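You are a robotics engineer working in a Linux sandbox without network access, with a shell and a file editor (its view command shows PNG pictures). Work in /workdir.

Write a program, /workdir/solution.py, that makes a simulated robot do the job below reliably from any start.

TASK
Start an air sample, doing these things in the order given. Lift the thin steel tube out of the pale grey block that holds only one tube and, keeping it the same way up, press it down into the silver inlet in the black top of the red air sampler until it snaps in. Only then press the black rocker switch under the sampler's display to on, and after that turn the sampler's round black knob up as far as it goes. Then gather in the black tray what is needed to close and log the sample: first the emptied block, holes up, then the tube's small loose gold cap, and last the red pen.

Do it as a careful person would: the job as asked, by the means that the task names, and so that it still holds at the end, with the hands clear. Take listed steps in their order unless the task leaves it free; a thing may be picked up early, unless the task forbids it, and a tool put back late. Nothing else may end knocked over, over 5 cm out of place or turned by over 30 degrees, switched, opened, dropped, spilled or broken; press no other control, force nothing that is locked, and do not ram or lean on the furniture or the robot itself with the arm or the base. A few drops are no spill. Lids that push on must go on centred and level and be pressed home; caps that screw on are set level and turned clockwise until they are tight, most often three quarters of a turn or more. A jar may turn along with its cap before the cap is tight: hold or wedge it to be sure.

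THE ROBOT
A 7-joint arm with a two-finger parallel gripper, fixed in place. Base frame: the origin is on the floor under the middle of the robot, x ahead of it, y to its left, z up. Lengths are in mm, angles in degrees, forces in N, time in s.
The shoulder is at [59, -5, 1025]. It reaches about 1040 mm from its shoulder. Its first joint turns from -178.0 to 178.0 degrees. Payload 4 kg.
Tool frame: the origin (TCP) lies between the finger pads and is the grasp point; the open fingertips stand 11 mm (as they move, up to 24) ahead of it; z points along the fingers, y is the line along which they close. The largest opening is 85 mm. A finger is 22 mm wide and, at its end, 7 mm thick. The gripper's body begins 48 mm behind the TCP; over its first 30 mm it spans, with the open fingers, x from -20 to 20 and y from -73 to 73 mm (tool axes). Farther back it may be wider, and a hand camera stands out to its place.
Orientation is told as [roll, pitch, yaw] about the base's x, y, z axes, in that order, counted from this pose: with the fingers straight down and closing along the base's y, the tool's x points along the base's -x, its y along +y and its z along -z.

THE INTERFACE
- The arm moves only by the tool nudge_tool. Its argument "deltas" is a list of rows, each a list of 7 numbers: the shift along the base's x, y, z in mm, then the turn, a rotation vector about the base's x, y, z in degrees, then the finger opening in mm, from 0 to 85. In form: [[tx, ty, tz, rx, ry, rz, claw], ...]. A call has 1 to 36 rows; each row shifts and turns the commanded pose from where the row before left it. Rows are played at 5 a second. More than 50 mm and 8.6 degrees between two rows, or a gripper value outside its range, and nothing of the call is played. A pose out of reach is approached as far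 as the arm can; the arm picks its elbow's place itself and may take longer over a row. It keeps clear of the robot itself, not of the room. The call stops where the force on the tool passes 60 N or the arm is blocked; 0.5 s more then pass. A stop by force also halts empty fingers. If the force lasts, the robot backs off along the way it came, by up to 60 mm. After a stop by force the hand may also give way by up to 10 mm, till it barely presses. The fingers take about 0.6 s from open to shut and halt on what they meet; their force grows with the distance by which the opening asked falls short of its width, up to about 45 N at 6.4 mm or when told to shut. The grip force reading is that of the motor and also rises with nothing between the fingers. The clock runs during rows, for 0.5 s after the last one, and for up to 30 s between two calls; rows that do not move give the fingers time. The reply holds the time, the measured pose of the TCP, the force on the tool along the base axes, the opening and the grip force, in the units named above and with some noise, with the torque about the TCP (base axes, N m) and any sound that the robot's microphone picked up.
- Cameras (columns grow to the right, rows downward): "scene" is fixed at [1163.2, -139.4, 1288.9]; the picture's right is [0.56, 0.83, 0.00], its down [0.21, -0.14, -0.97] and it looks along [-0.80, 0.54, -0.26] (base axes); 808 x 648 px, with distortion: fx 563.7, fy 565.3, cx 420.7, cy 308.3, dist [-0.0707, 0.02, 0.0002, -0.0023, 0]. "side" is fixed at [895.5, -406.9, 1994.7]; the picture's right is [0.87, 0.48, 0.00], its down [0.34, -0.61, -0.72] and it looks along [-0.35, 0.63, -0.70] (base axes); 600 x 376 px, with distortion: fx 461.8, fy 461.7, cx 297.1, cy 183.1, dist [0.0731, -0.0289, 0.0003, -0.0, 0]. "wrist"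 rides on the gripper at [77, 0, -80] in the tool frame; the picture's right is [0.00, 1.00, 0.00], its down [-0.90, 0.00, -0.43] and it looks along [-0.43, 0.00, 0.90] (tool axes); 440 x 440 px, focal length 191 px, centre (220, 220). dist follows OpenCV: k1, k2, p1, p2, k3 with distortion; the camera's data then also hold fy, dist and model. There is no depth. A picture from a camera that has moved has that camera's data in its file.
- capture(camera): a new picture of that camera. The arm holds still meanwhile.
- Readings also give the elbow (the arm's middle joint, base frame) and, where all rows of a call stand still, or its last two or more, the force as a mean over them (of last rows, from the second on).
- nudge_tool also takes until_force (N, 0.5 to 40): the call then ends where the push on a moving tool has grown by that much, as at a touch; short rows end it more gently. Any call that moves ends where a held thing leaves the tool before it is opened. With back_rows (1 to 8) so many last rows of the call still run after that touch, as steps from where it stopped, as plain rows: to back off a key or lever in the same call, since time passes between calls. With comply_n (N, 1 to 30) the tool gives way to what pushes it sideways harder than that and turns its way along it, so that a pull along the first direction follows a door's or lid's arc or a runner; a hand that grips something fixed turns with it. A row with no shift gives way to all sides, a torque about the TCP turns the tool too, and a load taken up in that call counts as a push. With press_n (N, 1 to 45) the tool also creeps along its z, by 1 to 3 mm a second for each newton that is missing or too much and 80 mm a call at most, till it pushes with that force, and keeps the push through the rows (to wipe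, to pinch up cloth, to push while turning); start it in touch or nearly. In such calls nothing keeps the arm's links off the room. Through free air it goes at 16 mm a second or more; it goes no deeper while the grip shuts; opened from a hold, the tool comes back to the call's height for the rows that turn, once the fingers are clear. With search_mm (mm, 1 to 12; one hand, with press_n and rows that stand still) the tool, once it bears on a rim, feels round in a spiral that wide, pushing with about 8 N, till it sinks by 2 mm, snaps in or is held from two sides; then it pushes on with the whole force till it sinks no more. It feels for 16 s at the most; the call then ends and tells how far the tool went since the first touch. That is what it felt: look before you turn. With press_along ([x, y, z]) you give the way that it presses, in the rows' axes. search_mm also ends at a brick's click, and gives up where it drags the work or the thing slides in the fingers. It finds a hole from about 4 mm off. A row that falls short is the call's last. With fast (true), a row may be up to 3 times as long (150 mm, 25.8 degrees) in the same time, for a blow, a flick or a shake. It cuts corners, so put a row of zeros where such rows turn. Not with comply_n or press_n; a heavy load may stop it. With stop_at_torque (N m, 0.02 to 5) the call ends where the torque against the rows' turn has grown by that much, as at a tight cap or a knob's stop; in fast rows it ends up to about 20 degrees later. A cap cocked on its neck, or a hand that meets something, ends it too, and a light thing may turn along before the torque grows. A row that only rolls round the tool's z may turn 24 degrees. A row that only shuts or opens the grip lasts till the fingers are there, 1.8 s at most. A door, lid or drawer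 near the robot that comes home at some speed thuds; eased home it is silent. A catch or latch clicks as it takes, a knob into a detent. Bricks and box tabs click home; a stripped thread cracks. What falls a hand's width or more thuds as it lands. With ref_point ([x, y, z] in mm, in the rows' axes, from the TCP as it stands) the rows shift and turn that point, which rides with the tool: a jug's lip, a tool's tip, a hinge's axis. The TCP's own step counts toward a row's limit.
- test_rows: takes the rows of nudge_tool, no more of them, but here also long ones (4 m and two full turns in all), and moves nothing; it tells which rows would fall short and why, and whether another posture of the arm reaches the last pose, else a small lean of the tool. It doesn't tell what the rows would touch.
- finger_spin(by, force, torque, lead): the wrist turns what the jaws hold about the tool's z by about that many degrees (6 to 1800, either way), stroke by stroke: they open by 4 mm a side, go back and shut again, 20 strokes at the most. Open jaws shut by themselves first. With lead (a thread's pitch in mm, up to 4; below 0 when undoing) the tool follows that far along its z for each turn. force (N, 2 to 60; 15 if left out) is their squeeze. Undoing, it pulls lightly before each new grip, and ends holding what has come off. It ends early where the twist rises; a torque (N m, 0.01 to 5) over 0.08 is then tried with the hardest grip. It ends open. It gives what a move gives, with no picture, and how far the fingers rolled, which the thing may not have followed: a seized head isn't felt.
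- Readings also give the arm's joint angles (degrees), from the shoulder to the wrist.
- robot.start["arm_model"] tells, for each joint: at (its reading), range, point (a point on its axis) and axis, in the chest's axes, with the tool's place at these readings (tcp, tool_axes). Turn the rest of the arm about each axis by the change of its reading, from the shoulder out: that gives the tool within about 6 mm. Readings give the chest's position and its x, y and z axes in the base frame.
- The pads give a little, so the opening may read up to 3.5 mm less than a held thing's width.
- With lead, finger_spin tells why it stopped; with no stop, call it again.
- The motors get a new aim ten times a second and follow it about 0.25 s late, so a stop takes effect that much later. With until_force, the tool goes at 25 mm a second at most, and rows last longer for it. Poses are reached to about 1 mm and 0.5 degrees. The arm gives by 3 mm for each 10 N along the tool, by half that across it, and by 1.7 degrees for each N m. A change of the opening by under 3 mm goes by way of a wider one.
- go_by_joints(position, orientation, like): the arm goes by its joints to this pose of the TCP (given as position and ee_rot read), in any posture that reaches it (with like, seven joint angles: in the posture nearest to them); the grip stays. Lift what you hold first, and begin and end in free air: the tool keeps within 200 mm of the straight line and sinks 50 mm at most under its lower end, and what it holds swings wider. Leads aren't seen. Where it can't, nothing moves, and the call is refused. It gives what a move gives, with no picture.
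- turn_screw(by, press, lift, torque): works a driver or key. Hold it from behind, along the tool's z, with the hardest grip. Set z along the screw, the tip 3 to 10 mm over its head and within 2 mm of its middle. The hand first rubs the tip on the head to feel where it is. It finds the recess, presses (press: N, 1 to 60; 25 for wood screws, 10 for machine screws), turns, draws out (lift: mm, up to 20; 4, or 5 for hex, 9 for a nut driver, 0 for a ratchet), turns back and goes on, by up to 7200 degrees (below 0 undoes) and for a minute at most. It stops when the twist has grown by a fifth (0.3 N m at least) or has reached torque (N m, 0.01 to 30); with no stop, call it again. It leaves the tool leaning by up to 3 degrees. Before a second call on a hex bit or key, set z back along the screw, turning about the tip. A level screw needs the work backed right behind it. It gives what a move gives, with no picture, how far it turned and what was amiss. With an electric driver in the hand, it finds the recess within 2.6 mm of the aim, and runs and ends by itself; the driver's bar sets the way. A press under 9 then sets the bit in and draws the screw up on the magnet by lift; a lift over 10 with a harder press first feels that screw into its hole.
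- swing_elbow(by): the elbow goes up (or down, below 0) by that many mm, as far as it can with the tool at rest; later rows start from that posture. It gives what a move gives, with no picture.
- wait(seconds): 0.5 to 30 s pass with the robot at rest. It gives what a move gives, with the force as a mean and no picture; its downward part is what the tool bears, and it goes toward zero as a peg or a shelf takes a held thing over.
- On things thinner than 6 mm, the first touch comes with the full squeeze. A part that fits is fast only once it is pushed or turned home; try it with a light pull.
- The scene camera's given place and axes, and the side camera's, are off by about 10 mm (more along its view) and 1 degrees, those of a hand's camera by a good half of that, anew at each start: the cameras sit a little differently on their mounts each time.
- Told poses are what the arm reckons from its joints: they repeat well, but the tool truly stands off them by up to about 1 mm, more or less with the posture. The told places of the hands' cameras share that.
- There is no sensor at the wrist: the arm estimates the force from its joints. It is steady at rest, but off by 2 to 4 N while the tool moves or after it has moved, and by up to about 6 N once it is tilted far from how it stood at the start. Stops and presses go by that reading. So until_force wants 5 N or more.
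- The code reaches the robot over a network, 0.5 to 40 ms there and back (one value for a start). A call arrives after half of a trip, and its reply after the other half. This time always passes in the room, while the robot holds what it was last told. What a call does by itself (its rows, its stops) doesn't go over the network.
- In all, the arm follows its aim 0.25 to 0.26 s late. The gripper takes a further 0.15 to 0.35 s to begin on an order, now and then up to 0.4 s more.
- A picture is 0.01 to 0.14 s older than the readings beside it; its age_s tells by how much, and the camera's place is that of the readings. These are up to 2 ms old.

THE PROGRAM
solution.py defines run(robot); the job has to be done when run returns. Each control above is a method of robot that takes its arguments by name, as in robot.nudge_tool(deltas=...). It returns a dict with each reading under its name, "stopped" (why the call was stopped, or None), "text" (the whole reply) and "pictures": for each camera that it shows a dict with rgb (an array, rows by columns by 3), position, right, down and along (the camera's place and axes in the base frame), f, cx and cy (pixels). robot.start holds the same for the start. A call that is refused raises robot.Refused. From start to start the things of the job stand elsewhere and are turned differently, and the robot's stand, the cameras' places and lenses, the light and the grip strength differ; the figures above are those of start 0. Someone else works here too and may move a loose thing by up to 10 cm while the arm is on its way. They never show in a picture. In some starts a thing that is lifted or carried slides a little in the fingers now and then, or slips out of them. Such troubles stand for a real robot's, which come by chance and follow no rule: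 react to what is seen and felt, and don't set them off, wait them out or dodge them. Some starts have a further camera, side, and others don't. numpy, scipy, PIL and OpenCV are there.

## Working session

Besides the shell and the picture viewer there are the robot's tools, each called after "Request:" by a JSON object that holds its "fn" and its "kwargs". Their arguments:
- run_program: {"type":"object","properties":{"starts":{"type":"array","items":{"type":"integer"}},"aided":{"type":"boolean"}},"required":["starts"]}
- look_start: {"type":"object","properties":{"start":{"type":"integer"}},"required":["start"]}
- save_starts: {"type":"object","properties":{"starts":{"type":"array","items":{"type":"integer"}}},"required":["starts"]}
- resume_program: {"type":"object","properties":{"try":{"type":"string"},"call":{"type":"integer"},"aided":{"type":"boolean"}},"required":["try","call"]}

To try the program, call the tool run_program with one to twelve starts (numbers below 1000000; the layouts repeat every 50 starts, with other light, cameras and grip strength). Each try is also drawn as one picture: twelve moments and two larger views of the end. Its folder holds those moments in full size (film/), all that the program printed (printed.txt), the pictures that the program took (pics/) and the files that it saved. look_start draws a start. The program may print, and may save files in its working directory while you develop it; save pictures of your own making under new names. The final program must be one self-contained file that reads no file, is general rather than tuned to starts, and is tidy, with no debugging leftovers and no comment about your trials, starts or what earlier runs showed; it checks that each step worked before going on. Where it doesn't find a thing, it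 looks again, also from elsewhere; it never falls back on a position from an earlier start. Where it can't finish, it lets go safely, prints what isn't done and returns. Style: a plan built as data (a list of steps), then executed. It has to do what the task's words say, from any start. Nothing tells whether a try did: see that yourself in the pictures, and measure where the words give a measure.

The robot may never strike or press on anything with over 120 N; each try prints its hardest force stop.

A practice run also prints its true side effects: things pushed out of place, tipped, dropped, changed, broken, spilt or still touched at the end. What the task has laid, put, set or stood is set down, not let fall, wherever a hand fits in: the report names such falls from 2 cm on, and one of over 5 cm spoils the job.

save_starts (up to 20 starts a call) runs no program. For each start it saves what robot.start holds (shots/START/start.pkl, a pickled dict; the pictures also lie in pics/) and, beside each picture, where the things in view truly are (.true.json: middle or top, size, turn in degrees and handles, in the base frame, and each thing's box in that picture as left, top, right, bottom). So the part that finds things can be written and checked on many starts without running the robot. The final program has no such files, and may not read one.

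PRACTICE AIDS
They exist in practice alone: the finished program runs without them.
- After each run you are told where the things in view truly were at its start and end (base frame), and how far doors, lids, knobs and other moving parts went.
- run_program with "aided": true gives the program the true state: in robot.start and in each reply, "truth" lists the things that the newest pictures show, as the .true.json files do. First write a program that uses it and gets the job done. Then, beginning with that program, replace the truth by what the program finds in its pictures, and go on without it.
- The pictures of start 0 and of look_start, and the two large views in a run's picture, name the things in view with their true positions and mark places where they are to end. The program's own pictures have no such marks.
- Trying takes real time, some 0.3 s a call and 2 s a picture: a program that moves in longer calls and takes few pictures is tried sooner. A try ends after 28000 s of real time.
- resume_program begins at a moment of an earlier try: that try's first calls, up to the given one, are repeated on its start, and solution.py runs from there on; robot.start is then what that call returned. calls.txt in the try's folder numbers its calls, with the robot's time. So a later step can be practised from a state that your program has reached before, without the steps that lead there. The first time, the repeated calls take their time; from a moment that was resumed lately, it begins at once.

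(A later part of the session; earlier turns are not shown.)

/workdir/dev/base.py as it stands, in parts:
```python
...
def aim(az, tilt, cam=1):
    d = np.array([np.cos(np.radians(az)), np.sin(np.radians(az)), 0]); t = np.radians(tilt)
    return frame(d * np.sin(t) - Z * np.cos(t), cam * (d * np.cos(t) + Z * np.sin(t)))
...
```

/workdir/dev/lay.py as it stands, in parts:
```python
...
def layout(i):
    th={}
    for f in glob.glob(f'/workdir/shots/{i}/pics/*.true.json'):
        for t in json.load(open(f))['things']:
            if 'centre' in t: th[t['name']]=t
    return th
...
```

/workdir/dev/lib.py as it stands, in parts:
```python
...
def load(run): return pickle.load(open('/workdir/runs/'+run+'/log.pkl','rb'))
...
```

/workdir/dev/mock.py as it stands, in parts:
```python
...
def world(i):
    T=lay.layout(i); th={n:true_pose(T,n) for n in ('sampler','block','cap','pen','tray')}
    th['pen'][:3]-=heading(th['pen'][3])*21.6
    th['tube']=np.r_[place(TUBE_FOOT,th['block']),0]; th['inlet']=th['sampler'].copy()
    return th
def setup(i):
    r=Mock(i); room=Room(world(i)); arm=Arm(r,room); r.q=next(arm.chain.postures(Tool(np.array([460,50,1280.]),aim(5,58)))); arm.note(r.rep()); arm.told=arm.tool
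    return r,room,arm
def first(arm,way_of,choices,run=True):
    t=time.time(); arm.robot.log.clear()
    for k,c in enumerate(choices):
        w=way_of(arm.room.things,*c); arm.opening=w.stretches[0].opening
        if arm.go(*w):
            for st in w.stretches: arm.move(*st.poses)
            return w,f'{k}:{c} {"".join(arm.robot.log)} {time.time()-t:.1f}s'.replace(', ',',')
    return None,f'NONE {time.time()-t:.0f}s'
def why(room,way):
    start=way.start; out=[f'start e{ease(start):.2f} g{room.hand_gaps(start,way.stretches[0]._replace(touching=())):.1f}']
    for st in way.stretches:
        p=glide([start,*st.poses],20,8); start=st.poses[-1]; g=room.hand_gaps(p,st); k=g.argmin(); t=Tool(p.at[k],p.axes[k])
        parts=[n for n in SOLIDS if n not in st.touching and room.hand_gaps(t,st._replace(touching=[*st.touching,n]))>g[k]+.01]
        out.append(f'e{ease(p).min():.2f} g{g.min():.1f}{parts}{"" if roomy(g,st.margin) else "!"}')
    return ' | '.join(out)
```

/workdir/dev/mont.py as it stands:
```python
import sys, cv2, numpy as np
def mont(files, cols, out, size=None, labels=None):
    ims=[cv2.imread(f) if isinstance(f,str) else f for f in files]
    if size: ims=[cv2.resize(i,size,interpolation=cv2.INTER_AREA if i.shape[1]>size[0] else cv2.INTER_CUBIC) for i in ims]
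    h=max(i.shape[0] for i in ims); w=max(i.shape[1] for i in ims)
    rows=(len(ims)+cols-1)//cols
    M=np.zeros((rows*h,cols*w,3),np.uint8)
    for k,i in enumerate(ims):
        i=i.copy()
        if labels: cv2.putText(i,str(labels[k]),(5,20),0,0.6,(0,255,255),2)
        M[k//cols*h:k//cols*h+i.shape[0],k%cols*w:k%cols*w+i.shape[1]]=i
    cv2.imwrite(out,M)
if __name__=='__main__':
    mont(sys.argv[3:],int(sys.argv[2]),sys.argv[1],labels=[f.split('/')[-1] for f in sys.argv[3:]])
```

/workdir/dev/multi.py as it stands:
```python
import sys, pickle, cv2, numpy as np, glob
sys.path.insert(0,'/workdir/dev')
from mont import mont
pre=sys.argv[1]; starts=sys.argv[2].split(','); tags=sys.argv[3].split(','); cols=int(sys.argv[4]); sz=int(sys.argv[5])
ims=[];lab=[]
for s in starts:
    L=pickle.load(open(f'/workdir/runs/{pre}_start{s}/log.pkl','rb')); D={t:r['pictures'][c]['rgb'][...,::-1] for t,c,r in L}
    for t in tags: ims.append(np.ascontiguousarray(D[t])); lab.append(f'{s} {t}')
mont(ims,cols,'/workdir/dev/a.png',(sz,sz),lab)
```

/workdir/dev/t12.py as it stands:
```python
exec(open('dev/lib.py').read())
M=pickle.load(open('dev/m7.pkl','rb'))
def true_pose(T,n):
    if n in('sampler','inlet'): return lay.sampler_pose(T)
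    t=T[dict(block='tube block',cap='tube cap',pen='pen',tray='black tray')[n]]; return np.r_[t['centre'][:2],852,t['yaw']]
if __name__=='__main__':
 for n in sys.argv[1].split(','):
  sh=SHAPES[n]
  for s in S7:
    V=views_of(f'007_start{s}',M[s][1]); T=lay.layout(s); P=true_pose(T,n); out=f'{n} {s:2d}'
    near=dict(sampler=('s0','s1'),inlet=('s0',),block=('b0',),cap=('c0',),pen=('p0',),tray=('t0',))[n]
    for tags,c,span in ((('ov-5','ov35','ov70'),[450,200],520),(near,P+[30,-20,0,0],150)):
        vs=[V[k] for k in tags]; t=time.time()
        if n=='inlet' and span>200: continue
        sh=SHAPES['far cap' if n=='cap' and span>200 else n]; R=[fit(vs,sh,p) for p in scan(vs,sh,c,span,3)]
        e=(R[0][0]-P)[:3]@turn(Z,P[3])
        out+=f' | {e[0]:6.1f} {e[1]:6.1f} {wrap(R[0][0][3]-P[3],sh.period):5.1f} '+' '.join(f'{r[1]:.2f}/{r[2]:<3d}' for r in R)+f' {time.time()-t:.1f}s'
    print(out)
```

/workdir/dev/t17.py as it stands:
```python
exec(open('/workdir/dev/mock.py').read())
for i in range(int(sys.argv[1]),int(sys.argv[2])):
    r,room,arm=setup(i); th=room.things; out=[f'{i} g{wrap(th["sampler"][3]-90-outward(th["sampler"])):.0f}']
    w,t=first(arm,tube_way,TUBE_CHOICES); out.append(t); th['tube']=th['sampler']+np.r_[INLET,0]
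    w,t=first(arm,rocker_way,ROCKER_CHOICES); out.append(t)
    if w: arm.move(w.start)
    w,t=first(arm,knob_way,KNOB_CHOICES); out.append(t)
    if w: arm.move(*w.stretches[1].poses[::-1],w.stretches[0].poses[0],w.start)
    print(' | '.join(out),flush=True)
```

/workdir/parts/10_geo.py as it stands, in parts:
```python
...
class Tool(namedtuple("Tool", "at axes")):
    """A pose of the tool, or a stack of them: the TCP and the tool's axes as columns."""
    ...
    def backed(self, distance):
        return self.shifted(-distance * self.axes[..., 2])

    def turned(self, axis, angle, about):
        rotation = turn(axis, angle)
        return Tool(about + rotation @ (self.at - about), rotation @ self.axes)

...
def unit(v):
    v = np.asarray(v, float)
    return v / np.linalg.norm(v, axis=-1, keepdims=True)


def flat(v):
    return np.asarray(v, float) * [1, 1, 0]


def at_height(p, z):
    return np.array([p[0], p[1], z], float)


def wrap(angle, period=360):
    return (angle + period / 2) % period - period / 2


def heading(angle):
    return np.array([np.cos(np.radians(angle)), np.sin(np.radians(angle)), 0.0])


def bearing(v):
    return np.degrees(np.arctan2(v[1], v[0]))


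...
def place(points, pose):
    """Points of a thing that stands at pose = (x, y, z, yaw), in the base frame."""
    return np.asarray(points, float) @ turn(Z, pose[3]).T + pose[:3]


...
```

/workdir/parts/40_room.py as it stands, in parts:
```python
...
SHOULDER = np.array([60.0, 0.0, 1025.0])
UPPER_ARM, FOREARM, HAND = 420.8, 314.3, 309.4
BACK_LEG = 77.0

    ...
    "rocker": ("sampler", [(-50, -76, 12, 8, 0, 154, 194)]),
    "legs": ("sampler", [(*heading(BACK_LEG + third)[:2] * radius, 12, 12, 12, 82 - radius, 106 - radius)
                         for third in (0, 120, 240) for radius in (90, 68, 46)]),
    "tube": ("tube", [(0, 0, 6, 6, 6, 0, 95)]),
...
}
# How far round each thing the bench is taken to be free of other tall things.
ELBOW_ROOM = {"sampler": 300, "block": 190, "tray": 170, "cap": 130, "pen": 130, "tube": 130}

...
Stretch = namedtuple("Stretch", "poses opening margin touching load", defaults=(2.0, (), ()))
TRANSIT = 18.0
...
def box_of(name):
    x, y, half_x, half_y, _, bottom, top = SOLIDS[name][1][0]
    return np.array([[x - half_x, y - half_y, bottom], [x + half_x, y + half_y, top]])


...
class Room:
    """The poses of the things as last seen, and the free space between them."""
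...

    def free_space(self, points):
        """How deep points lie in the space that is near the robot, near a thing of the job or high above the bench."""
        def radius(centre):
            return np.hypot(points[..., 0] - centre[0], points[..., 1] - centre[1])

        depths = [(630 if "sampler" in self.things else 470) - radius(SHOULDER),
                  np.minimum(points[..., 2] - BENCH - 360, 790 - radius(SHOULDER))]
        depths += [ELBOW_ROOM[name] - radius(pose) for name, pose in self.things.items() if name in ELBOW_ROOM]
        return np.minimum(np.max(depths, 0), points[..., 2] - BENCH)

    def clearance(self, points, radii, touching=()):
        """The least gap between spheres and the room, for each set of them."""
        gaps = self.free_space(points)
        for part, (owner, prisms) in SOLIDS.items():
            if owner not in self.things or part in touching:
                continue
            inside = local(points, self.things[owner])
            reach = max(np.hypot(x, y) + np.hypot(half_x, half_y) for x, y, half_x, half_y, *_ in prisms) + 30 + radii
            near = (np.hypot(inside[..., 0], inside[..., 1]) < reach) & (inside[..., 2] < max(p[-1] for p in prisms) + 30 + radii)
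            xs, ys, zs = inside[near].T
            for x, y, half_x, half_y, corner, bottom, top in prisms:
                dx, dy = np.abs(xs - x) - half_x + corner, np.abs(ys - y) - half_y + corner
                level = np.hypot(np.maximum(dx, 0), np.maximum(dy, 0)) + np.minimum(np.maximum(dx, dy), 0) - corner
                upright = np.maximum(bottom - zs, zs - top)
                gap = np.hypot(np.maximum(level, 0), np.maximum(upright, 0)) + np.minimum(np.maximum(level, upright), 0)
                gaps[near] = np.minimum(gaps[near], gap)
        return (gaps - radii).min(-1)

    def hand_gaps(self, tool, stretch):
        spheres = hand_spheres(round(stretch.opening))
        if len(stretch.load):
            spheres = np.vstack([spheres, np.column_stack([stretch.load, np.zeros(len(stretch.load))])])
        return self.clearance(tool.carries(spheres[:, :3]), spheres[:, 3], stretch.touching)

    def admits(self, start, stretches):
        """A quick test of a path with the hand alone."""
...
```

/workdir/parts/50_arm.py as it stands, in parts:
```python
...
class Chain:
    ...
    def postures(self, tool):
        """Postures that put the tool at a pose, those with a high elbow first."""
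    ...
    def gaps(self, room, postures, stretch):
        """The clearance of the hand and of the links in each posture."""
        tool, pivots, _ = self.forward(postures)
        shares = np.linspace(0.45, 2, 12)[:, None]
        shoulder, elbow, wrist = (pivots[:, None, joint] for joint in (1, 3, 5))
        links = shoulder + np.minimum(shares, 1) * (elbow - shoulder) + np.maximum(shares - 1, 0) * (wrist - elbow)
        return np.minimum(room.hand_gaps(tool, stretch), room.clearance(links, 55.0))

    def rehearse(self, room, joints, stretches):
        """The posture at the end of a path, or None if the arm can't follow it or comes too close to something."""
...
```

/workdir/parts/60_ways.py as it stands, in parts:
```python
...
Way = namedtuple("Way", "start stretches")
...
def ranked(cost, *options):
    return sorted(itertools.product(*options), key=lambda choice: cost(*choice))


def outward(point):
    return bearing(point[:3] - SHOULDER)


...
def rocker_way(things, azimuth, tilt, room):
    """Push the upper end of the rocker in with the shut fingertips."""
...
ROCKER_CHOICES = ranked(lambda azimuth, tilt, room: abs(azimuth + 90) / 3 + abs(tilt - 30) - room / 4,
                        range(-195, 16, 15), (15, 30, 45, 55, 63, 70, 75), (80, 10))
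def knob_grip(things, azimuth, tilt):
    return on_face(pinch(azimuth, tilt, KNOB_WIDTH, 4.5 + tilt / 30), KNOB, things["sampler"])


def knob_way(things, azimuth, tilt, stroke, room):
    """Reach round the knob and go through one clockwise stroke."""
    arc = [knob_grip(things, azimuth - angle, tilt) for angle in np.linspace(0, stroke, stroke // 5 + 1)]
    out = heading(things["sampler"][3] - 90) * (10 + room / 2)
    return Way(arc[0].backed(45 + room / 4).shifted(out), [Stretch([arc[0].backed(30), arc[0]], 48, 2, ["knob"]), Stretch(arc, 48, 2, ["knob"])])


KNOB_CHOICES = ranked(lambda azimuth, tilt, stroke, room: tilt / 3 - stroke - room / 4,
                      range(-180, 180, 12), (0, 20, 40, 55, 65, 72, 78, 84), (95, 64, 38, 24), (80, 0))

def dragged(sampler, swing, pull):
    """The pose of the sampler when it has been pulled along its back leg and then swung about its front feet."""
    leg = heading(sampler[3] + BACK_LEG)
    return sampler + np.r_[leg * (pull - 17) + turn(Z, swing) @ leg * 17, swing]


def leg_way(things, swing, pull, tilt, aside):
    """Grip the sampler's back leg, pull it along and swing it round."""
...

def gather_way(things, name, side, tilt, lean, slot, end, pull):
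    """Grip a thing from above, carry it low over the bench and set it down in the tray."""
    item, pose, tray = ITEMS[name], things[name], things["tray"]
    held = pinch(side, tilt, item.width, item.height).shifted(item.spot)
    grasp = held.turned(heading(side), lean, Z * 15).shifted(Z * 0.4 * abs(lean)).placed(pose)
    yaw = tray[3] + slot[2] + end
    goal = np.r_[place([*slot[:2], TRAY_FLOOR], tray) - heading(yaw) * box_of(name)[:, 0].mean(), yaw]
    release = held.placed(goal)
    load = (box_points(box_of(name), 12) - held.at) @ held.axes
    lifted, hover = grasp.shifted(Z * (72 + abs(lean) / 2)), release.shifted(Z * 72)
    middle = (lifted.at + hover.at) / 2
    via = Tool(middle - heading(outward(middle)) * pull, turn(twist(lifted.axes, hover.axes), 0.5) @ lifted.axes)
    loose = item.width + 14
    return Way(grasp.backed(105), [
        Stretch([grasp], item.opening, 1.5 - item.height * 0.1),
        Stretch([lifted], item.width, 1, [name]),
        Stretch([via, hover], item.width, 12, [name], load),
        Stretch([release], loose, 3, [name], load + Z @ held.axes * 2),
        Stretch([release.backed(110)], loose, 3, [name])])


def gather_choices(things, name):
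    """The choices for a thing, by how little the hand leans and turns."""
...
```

View /workdir/start0/pics/000_side.png

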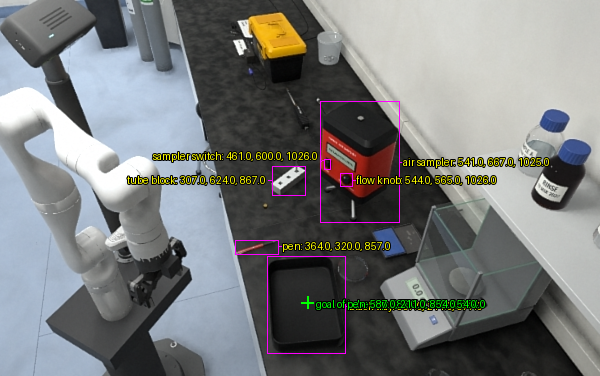

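```bash
cd /workdir && python - <<'EOF'
exec(open('/workdir/dev/mock.py').read())
import json
def cam(n):
    d=json.load(open(f'start0/pics/000_{n}.json')); K=np.array([[d['f'],0,d['cx']],[0,d.get('fy',d['f']),d['cy']],[0,0,1]]); A=np.column_stack([d['right'],d['down'],d['along']])
    def ray(u,v):
        p=cv2.undistortPoints(np.array([[[u,v]]],float),K,np.array(d['dist'],float))[0,0]; return np.array(d['position']),unit(A@np.r_[p,1])
    return ray
sc,sd=cam('scene'),cam('side')
def lev(r,z): o,d=r; return o+d*(z-o[2])/d[2]
def tr(*rs):
    A=sum(np.eye(3)-np.outer(d,d) for o,d in rs); b=sum((np.eye(3)-np.outer(d,d))@o for o,d in rs); return np.linalg.solve(A,b)
e1,e2=lev(sd(268,370),852),lev(sd(180,60),852); u=unit(e1-e2); w=np.cross(Z,u); S=world(0)['sampler'][:3]
print('edge dir',bearing(u),w)
def B(p): return np.round([(p-S)@u,(p-e1)@w,p[2]-852])
print('sampler',B(S),'robot',B(SHOULDER))
for n,p in dict(bal_fl=(380,312),bal_fr=(432,354),bal_br=(537,322),wall=(440,190),wall2=(350,50),box_fr=(262,84),box_br=(302,78),beaker=(328,64),ink=(392,243)).items(): print(n,B(lev(sd(*p),852)))
print('shield front left top',B(tr(sd(428,206),sc(637,279))))
print('shield front right top',B(tr(sd(490,244),sc(718,327))))
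print('shelf corner',B(tr(sd(487,167),sc(712,157))))
for i in range(40):
    T=lay.layout(i); th=world(i); S=th['sampler'][:3]
    ex={n[:8]:(np.hypot(*(np.array(t['centre'])-S)[:2]).round(),np.hypot(t['centre'][0]-60,t['centre'][1]).round(),t['centre'][2]-852,t.get('yaw')) for n,t in T.items() if n[:3] in('lab','pet','bea','ink')}
    if ex: print(i,np.hypot(*(S-SHOULDER)[:2]).round(),{k:tuple(map(str,v)) for k,v in ex.items()})
EOF
```

```text
edge dir -43.001636632056275 [ 0.68  0.73 -0.  ]
sampler [  0. 442.   0.] robot [  97. -360.  173.]
bal_fl [424. 334.   0.]
bal_fr [571. 408.   0.]
bal_br [574. 718.   0.]
wall [ 59. 734.   0.]
wall2 [-947.  817.    0.]
box_fr [-784.  321.    0.]
box_br [-777.  509.    0.]
beaker [-855.  666.    0.]
ink [219. 472.   0.]
shield front left top [355. 443. 313.]
shield front right top [498. 499. 308.]
shelf corner [401. 509. 455.]
5 740.0 {'petri di': ('320.0', '606.0', '7.0', '-45.0'), 'beaker o': ('704.0', '809.0', '47.0', '-45.0'), 'lab bala': ('540.0', '794.0', '61.0', 'None')}
19 689.0 {'beaker o': ('732.0', '809.0', '47.0', '-45.0'), 'petri di': ('336.0', '606.0', '7.0', '-45.0')}
20 698.0 {'beaker o': ('672.0', '779.0', '47.0', '-45.0'), 'lab bala': ('515.0', '775.0', '61.0', 'None'), 'petri di': ('279.0', '599.0', '7.0', '-45.0')}
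25 630.0 {'petri di': ('292.0', '597.0', '7.0', '-90.0'), 'ink pad': ('275.0', '764.0', '8.0', '-90.0'), 'lab bala': ('538.0', '797.0', '61.0', 'None')}
28 622.0 {'petri di': ('308.0', '645.0', '7.0', '-90.0')}
30 632.0 {'petri di': ('243.0', '636.0', '7.0', '-90.0')}
32 674.0 {'petri di': ('341.0', '597.0', '7.0', '-90.0')}
34 707.0 {'petri di': ('254.0', '645.0', '7.0', '-90.0')}
37 605.0 {'petri di': ('239.0', '636.0', '7.0', '-90.0')}
38 699.0 {'petri di': ('314.0', '597.0', '7.0', '-90.0'), 'ink pad': ('250.0', '764.0', '8.0', '-90.0')}
39 749.0 {'petri di': ('345.0', '645.0', '7.0', '-90.0')}
```

```bash
cd /workdir && python - <<'EOF'
s=open('parts/40_room.py').read()
s=s.replace('''# How far round each thing the bench is taken to be free of other tall things.
ELBOW_ROOM = {"sampler": 300, "block": 190, "tray": 170, "cap": 130, "pen": 130, "tube": 130}''','''# How far to each side of the line from the robot to a thing the bench is taken to be free of other tall things.
ELBOW_ROOM = {"sampler": 300, "block": 260, "tray": 190, "cap": 160, "pen": 160}''')
a=s.index('    def free_space'); b=s.index('    def clearance')
s=s[:a]+'''    def free_space(self, points):
        """How deep points lie in the space near the robot, on the way to a thing of the job or high above the bench."""
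        xs, ys, heights = np.moveaxis(points - at_height(SHOULDER, BENCH), -1, 0)
        radii = np.hypot(xs, ys)
        depths = [(630 if "sampler" in self.things else 470) - radii, np.minimum(heights - 360, 790 - radii)]
        for name in self.things.keys() & ELBOW_ROOM:
            line = flat(self.things[name][:3] - SHOULDER)
            along = unit(line)
            reached = np.clip(xs * along[0] + ys * along[1], 0, line @ along - ELBOW_ROOM[name] / 5)
            depths.append(ELBOW_ROOM[name] - np.hypot(xs - reached * along[0], ys - reached * along[1]))
        return np.minimum(np.max(depths, 0), heights)

'''+s[b:]
open('parts/40_room.py','w').write(s)
EOF
(python dev/t17.py 0 20 > /tmp/a.txt 2>&1 & python dev/t17.py 20 40 > /tmp/b.txt 2>&1; wait); cat /tmp/a.txt /tmp/b.txt | sort -k2.2n | sed 's/JJ*/J/g'
```

```text
0 g-165 | 0:(70,0,0,0) J 0.1s | 0:(-90,30,80)  0.1s | 0:(-180,0,95,80) J 0.1s
1 g54 | 1:(80,0,0,0) J 0.3s | NONE 0s | 1322:(-156,84,38,80) J 2.4s
10 g-45 | 3:(70,0,20,0) J 0.6s | NONE 0s | NONE 3s
11 g-170 | 0:(70,0,0,0) J 0.1s | 0:(-90,30,80)  0.1s | 0:(-180,0,95,80)  0.1s
12 g-124 | 5:(70,20,0,0) J 0.5s | 0:(-90,30,80)  0.1s | 105:(0,55,95,80) J 0.6s
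13 g61 | 3:(70,0,20,0) J 0.6s | 130:(-150,70,80) J 0.1s | 664:(-132,72,64,80)  1.5s
14 g-21 | 5:(70,20,0,0) J 0.4s | NONE 0s | NONE 3s
15 g72 | 0:(70,0,0,0) J 0.1s | 166:(-180,70,80) J 0.2s | 1059:(-132,78,64,0) J 2.2s
16 g174 | 1:(80,0,0,0) J 0.3s | 0:(-90,30,80) J 0.0s | 33:(-144,20,95,80) J 0.2s
17 g82 | 1:(80,0,0,0) J 0.3s | 74:(-150,55,80) J 0.1s | 574:(-132,55,64,80)  1.5s
18 g67 | 16:(70,20,20,0) J 0.5s | 173:(-135,70,10) J 0.5s | 634:(-132,65,64,80) J 1.7s
19 g-93 | 5:(70,20,0,0) J 0.1s | 116:(-45,70,80) J 0.2s | 975:(0,65,64,0) J 2.1s
2 g-128 | 1:(80,0,0,0) J 0.3s | 2:(-75,30,80) J 0.1s | 106:(12,55,95,80) J 0.6s
20 g-115 | 5:(70,20,0,0) J 0.2s | 4:(-60,30,80) J 0.1s | 583:(-24,55,64,80) J 1.6s
21 g-51 | 1:(80,0,0,0) J 0.3s | NONE 0s | NONE 3s
22 g-111 | 5:(70,20,0,0) J 0.2s | 33:(-45,45,80) J 0.1s | 585:(0,55,64,80) J 1.6s
23 g-73 | 0:(70,0,0,0) J 0.1s | NONE 0s | NONE 3s
24 g-109 | 0:(70,0,0,0) J 0.1s | 71:(-60,63,80) J 0.1s | 645:(0,65,64,80) J 1.6s
25 g-11 | 21:(70,40,0,0) J 0.3s | NONE 0s | NONE 3s
26 g79 | 26:(60,20,0,0) J 0.5s | 89:(-135,63,80) J 0.3s | 575:(-120,55,64,80) J 1.6s
27 g-147 | 5:(70,20,0,0) J 0.1s | 0:(-90,30,80)  0.1s | 0:(-180,0,95,80) J 0.2s
28 g-88 | 5:(70,20,0,0) J 0.5s | 78:(-30,55,80) J 0.1s | 974:(-12,65,64,0) J 2.2s
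29 g-36 | 5:(70,20,0,0) J 0.7s | NONE 0s | NONE 3s
3 g6 | 5:(70,20,0,0) J 0.6s | NONE 0s | NONE 3s
30 g-77 | 0:(70,0,0,0) J 0.2s | 142:(-75,70,10) J 0.2s | NONE 3s
31 g23 | 1:(80,0,0,0) J 0.3s | NONE 0s | NONE 3s
32 g87 | 22:(70,-40,0,0) J 0.4s | 89:(-135,63,80) J 0.2s | 396:(-108,55,95,0)  1.1s
33 g-72 | 5:(70,20,0,0) J 0.7s | NONE 0s | NONE 3s
34 g-177 | 0:(70,0,0,0) J 0.1s | 0:(-90,30,80) J 0.0s | 35:(-120,20,95,80) J 0.2s
35 g-87 | 5:(70,20,0,0) J 0.2s | 160:(-60,70,10) J 0.2s | NONE 3s
36 g-130 | 0:(70,0,0,0) J 0.1s | 2:(-75,30,80) J 0.1s | 106:(12,55,95,80) J 0.5s
37 g-180 | 16:(70,20,20,0) J 0.5s | 7:(-90,45,80)  0.1s | 67:(-96,40,95,80) J 0.3s
38 g-40 | 5:(70,20,0,0) J 0.2s | NONE 0s | NONE 3s
39 g61 | 5:(70,20,0,0) J 0.5s | NONE 0s | 1059:(-132,78,64,0) J 2.1s
4 g16 | 5:(70,20,0,0) J 0.4s | NONE 0s | NONE 3s
5 g40 | 5:(70,20,0,0) J 0.2s | NONE 0s | NONE 3s
6 g-95 | 5:(70,20,0,0) J 0.2s | 119:(-75,63,10) J 0.2s | 975:(0,65,64,0) J 2.3s
7 g134 | 0:(70,0,0,0) J 0.1s | 1:(-105,30,80)  0.1s | 0:(-180,0,95,80) J 0.1s
8 g-127 | 3:(70,0,20,0) J 0.6s | 0:(-90,30,80)  0.1s | 166:(12,65,95,80) J 0.6s
9 g125 | 6:(70,-20,0,0) J 0.9s | 1:(-105,30,80) J 0.1s | 35:(-120,20,95,80)  1.2s
```

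```bash
cd /workdir && python - <<'EOF'
exec(open('/workdir/dev/mock.py').read())
for i in (35,30,23,33):
    r,room,arm=setup(i); room.things.pop('tube');print(i,np.hypot(*(room.things['sampler'][:2]-[60,0])).round())
    for az,t in ((-15,65),(-15,70),(-45,65),(-45,70),(-70,70)):print('  k',az,t,why(room,knob_way(room.things,az,t,24,0)))
    for az,t in ((-15,70),(-45,70)): print('  r',az,t,why(room,rocker_way(room.things,az,t,10)))
EOF
```

```text
35 751.0
  k -15 65 start e1.00 g11.4 | e1.00 g-1.7[]! | e0.97 g-1.7[]!
  k -15 70 start e1.00 g25.7 | e1.00 g1.6['body']! | e1.00 g1.6['body']!
  k -45 65 start e0.70 g-14.6 | e0.67 g-19.4[]! | e-0.72 g1.8[]!
  k -45 70 start e0.91 g0.9 | e0.84 g0.9[]! | e-0.62 g1.1['rocker']!
  k -70 70 start e-0.82 g6.7 | e-0.82 g1.1['rocker']! | e-2.15 g-0.9[]!
  r -15 70 start e1.00 g26.4 | e1.00 g9.7['rocker'] | e1.00 g8.2['body'] | e1.00 g8.2['body']
  r -45 70 start e1.00 g26.9 | e1.00 g9.7['rocker'] | e1.00 g8.2['body'] | e1.00 g8.2['body']
30 632.0
  k -15 65 start e1.00 g4.9 | e1.00 g4.9[] | e1.00 g0.1[]!
  k -15 70 start e1.00 g18.8 | e1.00 g1.6['body']! | e1.00 g1.6['body']!
  k -45 65 start e1.00 g-13.2 | e1.00 g-15.6[]! | e0.10 g-17.4[]!
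  k -45 70 start e1.00 g13.5 | e1.00 g1.1['rocker']! | e0.26 g1.1['rocker']!
  k -70 70 start e-0.03 g20.9 | e-0.03 g1.1['rocker']! | e-1.14 g-9.5[]!
  r -15 70 start e1.00 g18.0 | e1.00 g9.7['rocker'] | e1.00 g8.2['body'] | e1.00 g8.2['body']
  r -45 70 start e1.00 g9.1 | e1.00 g9.1[] | e1.00 g8.2['body'] | e1.00 g8.2['body']
23 785.0
  k -15 65 start e0.56 g-78.1 | e0.47 g-78.9[]! | e-0.29 g-51.8[]!
  k -15 70 start e0.92 g-51.7 | e0.78 g-54.0[]! | e-0.03 g-29.7[]!
  k -45 65 start e-0.61 g-16.9 | e-0.61 g-33.8[]! | e-1.78 g-29.6[]!
  k -45 70 start e-0.34 g-5.9 | e-0.34 g-15.8[]! | e-1.62 g-6.7[]!
  k -70 70 start e-1.87 g-8.4 | e-1.87 g-8.4[] | e-3.02 g-12.6[]!
  r -15 70 start e1.00 g-22.6 | e1.00 g-22.6[] | e1.00 g-11.7[] | e1.00 g-11.7[]!
  r -45 70 start e0.31 g-16.2 | e0.31 g-19.2[]! | e0.36 g-19.2[]! | e0.36 g-19.2[]!
33 691.0
  k -15 65 start e1.00 g-33.7 | e1.00 g-37.9[]! | e0.71 g-47.0[]!
  k -15 70 start e1.00 g-4.7 | e1.00 g-11.7[]! | e0.97 g-24.9[]!
  k -45 65 start e0.34 g-18.0 | e0.34 g-33.8[]! | e-0.76 g-30.7[]!
  k -45 70 start e0.62 g-5.9 | e0.62 g-15.9[]! | e-0.59 g-8.0[]!
  k -70 70 start e-0.87 g-0.3 | e-0.87 g-0.3[]! | e-1.96 g-13.0[]!
  r -15 70 start e1.00 g-17.3 | e1.00 g-17.3[] | e1.00 g1.5[] | e1.00 g1.5[]!
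  r -45 70 start e1.00 g-15.9 | e1.00 g-15.9[] | e1.00 g-12.9[] | e1.00 g-12.9[]!
```

```bash
cd /workdir && python - <<'EOF'
exec(open('/workdir/dev/mock.py').read())
for i in (0,5,19,20,25,28,30,32,34,37,38,39):
    st=pickle.load(open(f'shots/{i}/start.pkl','rb')); c=st['pictures']['scene']; T=lay.layout(i)
    print(i,np.round(c['position']),round(bearing(c['along'])),T.get('petri dish',{}).get('centre'),T.get('petri dish',{}).get('yaw'), np.round(world(i)['sampler']))
EOF
python dev/multi.py 007 3,4,8,12,18,22,32,34,38 ov35 3 440
```

```text
0 [1163. -139. 1289.] 146 None None [536. 653. 852. -21.]
5 [-687. 1129. 1446.] -36 [552.0, 354.0, 859.0] -45.0 [ 420.  646.  852. -169.]
19 [1078. -102. 1492.] 153 [552.0, 354.0, 859.0] -45.0 [353. 624. 852.  62.]
20 [1106.   60. 1452.] 161 [516.0, 389.0, 859.0] -45.0 [370. 626. 852.  39.]
25 [ 669. 1724. 1489.] -99 [640.0, -140.0, 859.0] -90.0 [671. 151. 852.  93.]
28 [ 487. -864. 1419.] 92 [690.0, -140.0, 859.0] -90.0 [660. 166. 852.  18.]
30 [ 573. -803. 1331.] 99 [690.0, -90.0, 859.0] -90.0 [673. 152. 852.  27.]
32 [-394. 1513. 1440.] -58 [640.0, -140.0, 859.0] -90.0 [ 705.  195.  852. -166.]
34 [-139.  675. 1476.] -36 [690.0, -140.0, 859.0] -90.0 [759. 105. 852. -78.]
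37 [-399.  965. 1655.] -45 [690.0, -90.0, 859.0] -90.0 [647. 145. 852. -76.]
38 [ 631. -787. 1468.] 101 [640.0, -140.0, 859.0] -90.0 [741. 157. 852.  63.]
39 [ 323. 1019. 1441.] -76 [690.0, -140.0, 859.0] -90.0 [784. 192. 852. 166.]
```

View /workdir/dev/a.png

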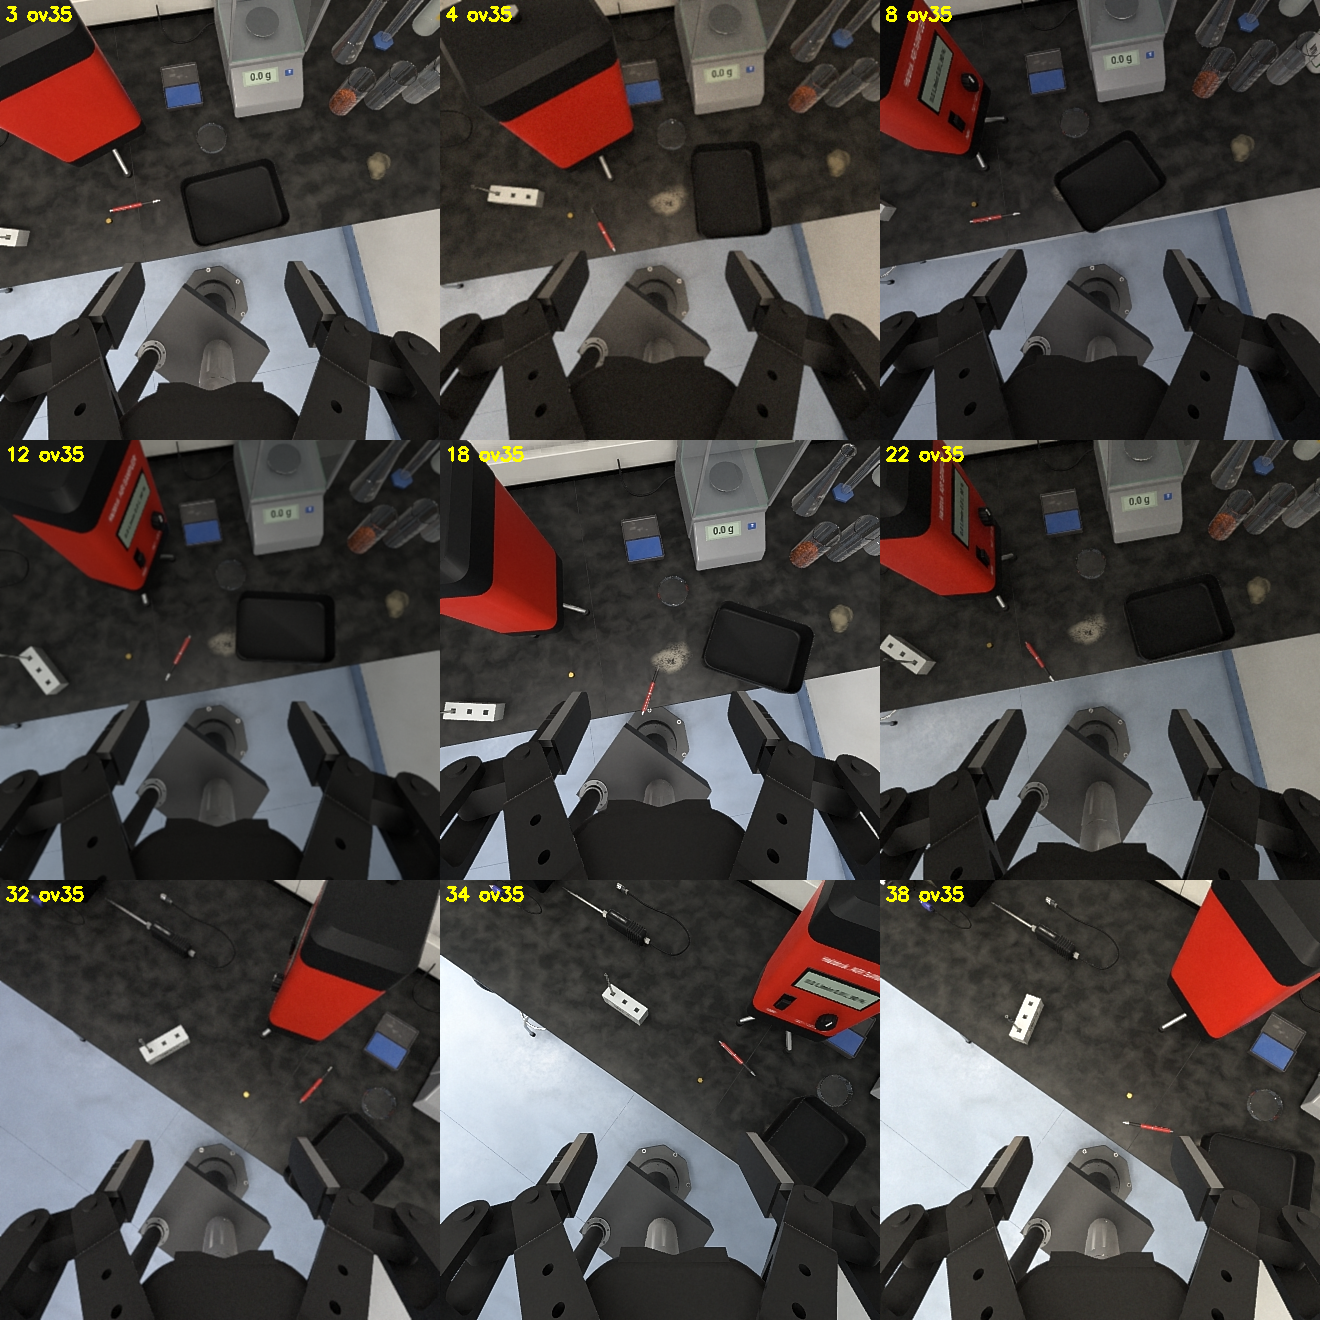

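```bash
cd /workdir && python - <<'EOF'
s=open('parts/40_room.py').read()
s=s.replace('''        depths = [(630 if "sampler" in self.things else 470) - radii, np.minimum(heights - 360, 790 - radii)]
''','''        depths = [np.minimum(heights - height, radius - radii) for height, radius in HEADROOM[:4 if "sampler" in self.things else 2]]
''')
s=s.replace('''# How far to each side''','''# Above each height over the bench, how far from the robot the room is taken to be free; the last two hold only
# once the sampler has been found.
HEADROOM = [(0, 470), (380, 790), (0, 630), (110, 745)]
# How far to each side''')
open('parts/40_room.py','w').write(s)
s=open('parts/60_ways.py').read()
s=s.replace('4.5 + tilt / 30','4.5 + tilt / 22')
open('parts/60_ways.py','w').write(s)
EOF
cat > dev/t18.py <<'EOF'
exec(open('/workdir/dev/mock.py').read())
def feasible(arm,room,way):
    tr=Stretch([way.start],way.stretches[0].opening,TRANSIT)
    if not room.admits(way.start,way.stretches) or room.hand_gaps(way.start,tr)<8: return False
    return any(arm.chain.gaps(room,j[None],tr)[0]>8 and arm.chain.rehearse(room,j,way.stretches) is not None for j in arm.chain.postures(way.start))
KC=[c for c in KNOB_CHOICES if c[2:]==(38,0) and c[1]>=40]; RC=[c for c in ROCKER_CHOICES if c[2]==10]
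for i in map(int,sys.argv[1].split(',')):
    r,room,arm=setup(i); th=room.things; S=th['sampler']; out=f'{i} g{wrap(S[3]-90-outward(S)):.0f} r{np.hypot(*(S[:2]-[60,0])):.0f}\n'
    for pull in (0,30,60):
        out+=f'   {pull:2d} '
        for swing in (-60,-48,-36,-24,-12,0,12,24,36,48,60):
            P=S+np.r_[-heading(outward(S))*pull,swing]; R=Room(dict(th,sampler=P,tube=P+np.r_[INLET,0]))
            out+=('|' if swing==0 else ' ')+('k' if any(feasible(arm,R,knob_way(R.things,*c)) for c in KC) else '-')+('r' if any(feasible(arm,R,rocker_way(R.things,*c)) for c in RC) else '-')+('|' if swing==0 else ' ')
        out+='\n'
    print(out,end='',flush=True)
EOF
(python dev/t18.py 1,3,4,5,10,14,21,23 > /tmp/a.txt 2>&1 & python dev/t18.py 25,29,30,31,33,35,38,39 > /tmp/b.txt 2>&1; wait); cat /tmp/a.txt /tmp/b.txt
```

```text
1 g54 r803
    0  --  --  --  --  -- |k-| kr  kr  kr  kr  kr 
   30  --  --  --  --  -- |k-| kr  kr  kr  kr  kr 
   60  --  --  --  --  k- |k-| kr  kr  kr  kr  kr 
3 g6 r693
    0  --  --  --  --  -- |--| --  --  k-  k-  kr 
   30  -r  --  --  --  -- |--| --  --  k-  kr  kr 
   60  -r  --  --  --  -- |--| --  k-  k-  kr  kr 
4 g16 r639
    0  --  --  --  --  -- |--| k-  k-  kr  kr  kr 
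   30  -r  --  --  --  -- |--| k-  k-  kr  kr  kr 
   60  -r  --  --  --  -- |--| k-  kr  kr  kr  kr 
5 g40 r740
    0  --  --  --  --  -- |--| --  k-  kr  kr  kr 
   30  --  --  --  --  -- |--| k-  k-  kr  kr  kr 
   60  --  --  --  --  -- |--| k-  k-  kr  kr  kr 
10 g-45 r695
    0  kr  kr  kr  -r  -- |--| --  --  --  --  -- 
   30  kr  kr  kr  kr  -r |--| --  --  --  --  -- 
   60  kr  kr  kr  kr  -r |--| --  --  --  --  -- 
14 g-21 r602
    0  kr  kr  -r  -r  -- |--| --  --  --  k-  k- 
   30  kr  kr  kr  -r  -- |--| --  --  --  k-  k- 
   60  kr  kr  kr  kr  -r |--| --  --  k-  k-  kr 
21 g-51 r718
    0  kr  kr  kr  -r  -- |--| --  --  --  --  -- 
   30  kr  kr  kr  kr  -r |--| --  --  --  --  -- 
   60  kr  kr  kr  kr  -r |--| --  --  --  --  -- 
23 g-73 r785
    0  kr  kr  kr  kr  -r |-r| --  --  --  --  -- 
   30  kr  kr  kr  kr  kr |-r| --  --  --  --  -- 
   60  kr  kr  kr  kr  kr |-r| --  --  --  --  -- 
25 g-11 r630
    0  kr  -r  --  --  -- |--| --  --  --  --  k- 
   30  kr  kr  -r  --  -- |--| --  --  --  k-  k- 
   60  kr  kr  -r  --  -- |--| --  --  k-  k-  kr 
29 g-36 r656
    0  kr  kr  kr  -r  -- |--| --  --  --  --  -- 
   30  kr  kr  kr  -r  -r |--| --  --  --  --  -- 
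   60  kr  kr  kr  kr  -r |--| --  --  --  --  k- 
30 g-77 r632
    0  kr  kr  kr  kr  kr |kr| kr  -r  --  --  -- 
   30  kr  kr  kr  kr  kr |kr| kr  -r  -r  --  -- 
   60  kr  kr  kr  kr  kr |kr| kr  kr  -r  --  -- 
31 g23 r742
    0  --  --  --  --  -- |--| --  k-  k-  kr  kr 
   30  --  --  --  --  -- |--| --  k-  kr  kr  kr 
   60  --  --  --  --  -- |--| k-  k-  kr  kr  kr 
33 g-72 r691
    0  kr  kr  kr  kr  kr |kr| -r  --  --  --  -- 
   30  kr  kr  kr  kr  kr |kr| -r  --  --  --  -- 
   60  kr  kr  kr  kr  kr |kr| -r  -r  --  --  -- 
35 g-87 r751
    0  kr  kr  kr  kr  kr |kr| -r  --  --  --  -- 
   30  kr  kr  kr  kr  kr |kr| -r  --  --  --  -- 
   60  kr  kr  kr  kr  kr |kr| kr  -r  --  --  -- 
38 g-40 r699
    0  kr  kr  kr  -r  -- |--| --  --  --  --  -- 
   30  kr  kr  kr  -r  -- |--| --  --  --  --  -- 
   60  kr  kr  kr  -r  -r |--| --  --  --  --  -- 
39 g61 r749
    0  --  --  --  --  k- |k-| kr  kr  kr  kr  kr 
   30  --  --  --  --  k- |kr| kr  kr  kr  kr  kr 
   60  --  --  --  k-  k- |kr| kr  kr  kr  kr  kr 
```

```bash
cd /workdir && python - <<'EOF'
s=open('parts/60_ways.py').read()
a=s.index('def dragged'); b=s.index('def gather_way')
s=s[:a]+'''def leg_way(things, swing, leg, tilt, aside):
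    """Grip a leg of the sampler and swing it round, so that the sampler turns on its two other feet."""
    sampler = things["sampler"]
    out = heading(sampler[3] + leg)
    grasp = Tool(sampler[:3] + out * 74 + Z * 26, aim(bearing(-out) + aside, tilt))
    arc = [grasp.turned(Z, angle, sampler[:3] - out * 17) for angle in np.linspace(0, swing, 7)]
    own = ["body", "legs", "knob", "rocker", "tube"]
    return Way(grasp.backed(100), [
        Stretch([grasp], 45, 2, ["legs"]), Stretch(arc, 45, 5, own), Stretch([arc[-1].backed(100)], 45, 5, own)])


def leg_choices(things, swing):
    def cost(_, leg, tilt, aside):
        return abs(wrap(things["sampler"][3] + leg + swing / 2 + 180 - outward(things["sampler"]))) / 2 + abs(tilt - 55) + abs(aside)

    return ranked(cost, [swing], LEGS, (55, 62, 48, 68), (0, 12, -12))


'''+s[b:]
open('parts/60_ways.py','w').write(s)
s=open('parts/40_room.py').read()
s=s.replace('BACK_LEG = 77.0','LEGS = (77, 197, 317)')
s=s.replace('''[(*heading(BACK_LEG + third)[:2] * radius, 12, 12, 12, 82 - radius, 106 - radius)
                         for third in (0, 120, 240) for radius in (90, 68, 46)]),''','''[(*heading(leg)[:2] * radius, 12, 12, 12, 82 - radius, 106 - radius) for leg in LEGS for radius in (90, 68, 46)]),''')
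open('parts/40_room.py','w').write(s)
EOF
cat > dev/t19.py <<'EOF'
exec(open('/workdir/dev/mock.py').read())
SW={1:24,3:66,4:48,5:48,10:-48,14:-60,21:-48,23:-36,25:-66,29:-48,31:60,38:-48,39:24}
for i in range(int(sys.argv[1]),int(sys.argv[2])):
    r,room,arm=setup(i); th=room.things; out=[f'{i}']; th['tube']=th['sampler']+np.r_[INLET,0]
    if i in SW:
        w,t=first(arm,leg_way,leg_choices(th,SW[i])); out.append(t)
        th['sampler']=th['sampler']+[0,0,0,SW[i]]
        w,t=first(arm,leg_way,leg_choices(th,-SW[i])); out.append(t)
        th['sampler']=th['sampler']-[0,0,0,SW[i]]
    for n in ('block','cap','pen'):
        ch=gather_choices(th,n); w,t=first(arm,lambda th,*c:gather_way(th,n,*c),ch); out.append(t)
        if w:
            c=ch[int(t.split(':')[0])]; yaw=th['tray'][3]+c[3][2]+c[4]; th[n]=np.r_[place([*c[3][:2],2],th['tray'])-heading(yaw)*box_of(n)[:,0].mean(),yaw]
    print(' | '.join(out),flush=True)
EOF
(timeout 500 python dev/t19.py 0 20 > /tmp/a.txt 2>&1 & timeout 500 python dev/t19.py 20 40 > /tmp/b.txt 2>&1; wait); cat /tmp/a.txt /tmp/b.txt | sed 's/JJ*/J/g'
```

```text
0 | 3:(180,0,0,(0,-32,0),0,0)  0.2s | 61:(120,0,0,(65,40,0),60,0)  0.6s | NONE 2s
1 | NONE 0s | NONE 0s | 5:(0,18,0,(58,0,90),0,0) J 0.1s | 48:(120,0,0,(-80,0,0),60,0)  0.5s | 9:(0,0,0,(0,0,90),0,0)  0.2s
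2 | 6:(180,18,0,(58,0,90),0,0) J 0.2s | 62:(120,0,0,(-80,0,0),240,0)  0.6s | 14:(180,0,0,(0,0,90),0,0)  0.2s
3 | NONE 0s | NONE 0s | 9:(0,18,0,(58,0,90),180,0)  0.2s | 54:(60,0,0,(-80,0,0),120,0)  0.4s | 12:(180,0,0,(0,0,90),0,0)  0.2s
4 | NONE 0s | NONE 0s | 16:(180,0,0,(58,0,90),0,70) J 0.3s | 88:(60,18,0,(-80,0,30),60,0)  0.6s | 18:(0,0,0,(0,0,90),0,0)  0.3s
5 | NONE 0s | NONE 0s | 0:(180,0,0,(58,0,90),180,0) J 0.2s | 32:(120,0,0,(-80,0,0),60,0)  0.4s | 7:(180,0,0,(0,0,90),180,0)  0.1s
6 | 0:(0,0,0,(0,32,0),0,0)  0.2s | 19:(120,0,0,(65,-40,0),240,0)  0.3s | NONE 3s
7 | 0:(180,0,0,(58,0,90),0,0)  0.1s | 82:(120,0,0,(-80,0,0),240,0)  0.8s | 6:(180,0,0,(0,0,90),0,0)  0.2s
8 | 24:(0,36,0,(58,0,90),180,0) J 0.2s | 81:(180,0,0,(-80,0,0),180,0)  0.6s | 9:(180,0,0,(0,0,90),0,0)  0.2s
9 | 33:(180,18,0,(-58,0,90),180,70) J 0.3s | 31:(0,0,0,(80,0,0),0,0)  0.3s | 0:(180,0,0,(0,0,90),180,0)  0.1s
10 | NONE 0s | NONE 0s | 172:(0,18,12,(0,32,0),180,70) J 0.4s | 38:(120,18,0,(80,0,0),60,0)  0.3s | NONE 3s
11 | 6:(180,18,0,(58,0,90),180,0)  0.1s | 28:(120,0,0,(-80,0,0),60,0)  0.3s | 162:(0,18,0,(0,0,90),0,0) J 1.0s
12 | 0:(180,0,0,(58,0,90),180,0) J 0.1s | 32:(120,0,0,(-80,0,0),60,0)  0.4s | 0:(180,0,0,(0,0,90),180,0)  0.1s
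13 | 293:(180,18,-12,(-58,0,90),180,70)  0.5s | 930:(120,36,0,(80,0,0),240,70)  4.3s | 9:(0,0,0,(0,0,90),180,0)  0.2s
14 | NONE 0s | 16:(60,77,62,12) J 0.3s | 4:(180,0,0,(0,32,0),0,0) J 0.2s | 111:(0,0,0,(65,-40,0),180,0)  1.0s | NONE 3s
15 | 55:(180,0,12,(0,32,0),0,0) J 0.2s | 15:(120,0,0,(65,-40,0),60,0)  0.2s | NONE 2s
16 | 53:(180,0,0,(0,32,0),180,160) J 1.1s | 57:(120,0,0,(-65,-40,0),240,0)  0.4s | NONE 2s
17 | 6:(0,18,0,(58,0,90),0,0) J 0.2s | 15:(120,0,0,(-80,0,0),60,0)  0.3s | 8:(0,0,0,(0,0,90),0,0)  0.2s
18 | 0:(180,0,0,(0,32,0),180,0)  0.2s | 70:(120,18,0,(80,0,30),180,0)  0.4s | NONE 3s
19 | 0:(180,0,0,(58,0,90),180,0) J 0.2s | 22:(120,0,0,(-80,0,0),60,0)  0.3s | 3:(0,0,0,(0,0,90),0,0)  0.1s
20 | 0:(0,0,0,(0,32,0),180,0) J 0.2s | 14:(120,0,0,(65,-40,0),60,0)  0.2s | NONE 3s
21 | NONE 0s | NONE 0s | 5:(0,18,0,(0,32,0),180,0) J 0.2s | 19:(120,0,0,(65,-40,0),60,0)  0.3s | NONE 2s
22 | 7:(0,18,0,(58,0,90),180,0)  0.2s | 66:(180,0,0,(-80,0,0),180,0)  0.4s | 0:(180,0,0,(0,0,90),0,0)  0.1s
23 | 11:(-36,197,68,-12) J 0.1s | 11:(36,197,68,-12)  0.1s | 6:(180,18,0,(58,0,90),0,0)  0.1s | 30:(120,0,0,(-80,0,0),240,0)  0.3s | 1:(180,0,0,(0,0,90),0,0)  0.1s
24 | 140:(180,0,12,(0,32,0),180,70) J 0.4s | 52:(120,0,0,(-65,-40,0),240,0)  0.4s | NONE 2s
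25 | NONE 0s | NONE 0s | 0:(0,0,0,(0,32,0),0,0)  0.1s | 41:(60,0,0,(65,-40,0),300,0)  0.4s | NONE 3s
26 | NONE 3s | 32:(180,0,0,(80,0,0),0,0)  0.2s | 4:(180,0,0,(0,15,0),0,0)  0.1s
27 | 0:(0,0,0,(0,32,0),180,0) J 0.1s | 19:(120,0,0,(65,-40,0),60,0)  0.2s | NONE 3s
28 | 40:(0,18,0,(0,32,0),0,70) J 0.2s | 698:(120,36,0,(65,-40,0),180,0) J 2.1s | NONE 2s
29 | NONE 0s | NONE 0s | 1:(0,0,0,(0,-32,0),0,0) J 0.2s | 74:(120,0,0,(65,40,0),60,0)  0.7s | NONE 3s
30 | 11:(0,18,0,(0,32,0),0,0)  0.2s | 247:(180,0,0,(-65,-40,0),180,0) J 1.7s | NONE 2s
31 | NONE 0s | NONE 0s | 5:(0,18,0,(0,32,0),0,0) J 0.2s | 19:(120,0,0,(65,-40,0),240,0)  0.3s | NONE 2s
32 | 0:(0,0,0,(0,32,0),0,0)  0.1s | 16:(120,0,0,(65,-40,0),240,0)  0.2s | NONE 3s
33 | 7:(0,18,0,(58,0,90),180,0) J 0.3s | 46:(180,0,0,(-80,0,0),180,0)  0.4s | 3:(180,0,0,(0,0,90),0,0)  0.1s
34 | 9:(180,18,0,(0,32,0),0,0)  0.1s | 16:(120,0,0,(65,-40,0),60,0)  0.2s | NONE 2s
35 | 8:(180,0,0,(0,32,0),0,0) J 0.3s | 116:(60,0,0,(65,-40,0),120,0)  1.0s | NONE 3s
36 | 1:(0,0,0,(0,32,0),0,0) J 0.1s | 73:(60,0,0,(65,-40,0),300,0)  0.4s | NONE 2s
37 | 3:(0,0,0,(-58,0,90),180,0)  0.2s | 305:(120,36,0,(80,0,0),240,0) J 1.0s | 7:(0,0,0,(0,0,90),180,0)  0.1s
38 | NONE 0s | NONE 0s | 5:(0,18,0,(58,0,90),0,0)  0.2s | 21:(60,0,0,(-80,0,0),300,0)  0.3s | 17:(180,0,0,(0,0,90),180,0)  0.2s
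39 | NONE 0s | NONE 0s | 3:(0,18,0,(0,32,0),0,0)  0.1s | 17:(120,0,0,(65,-40,0),240,0)  0.2s | NONE 2s
```

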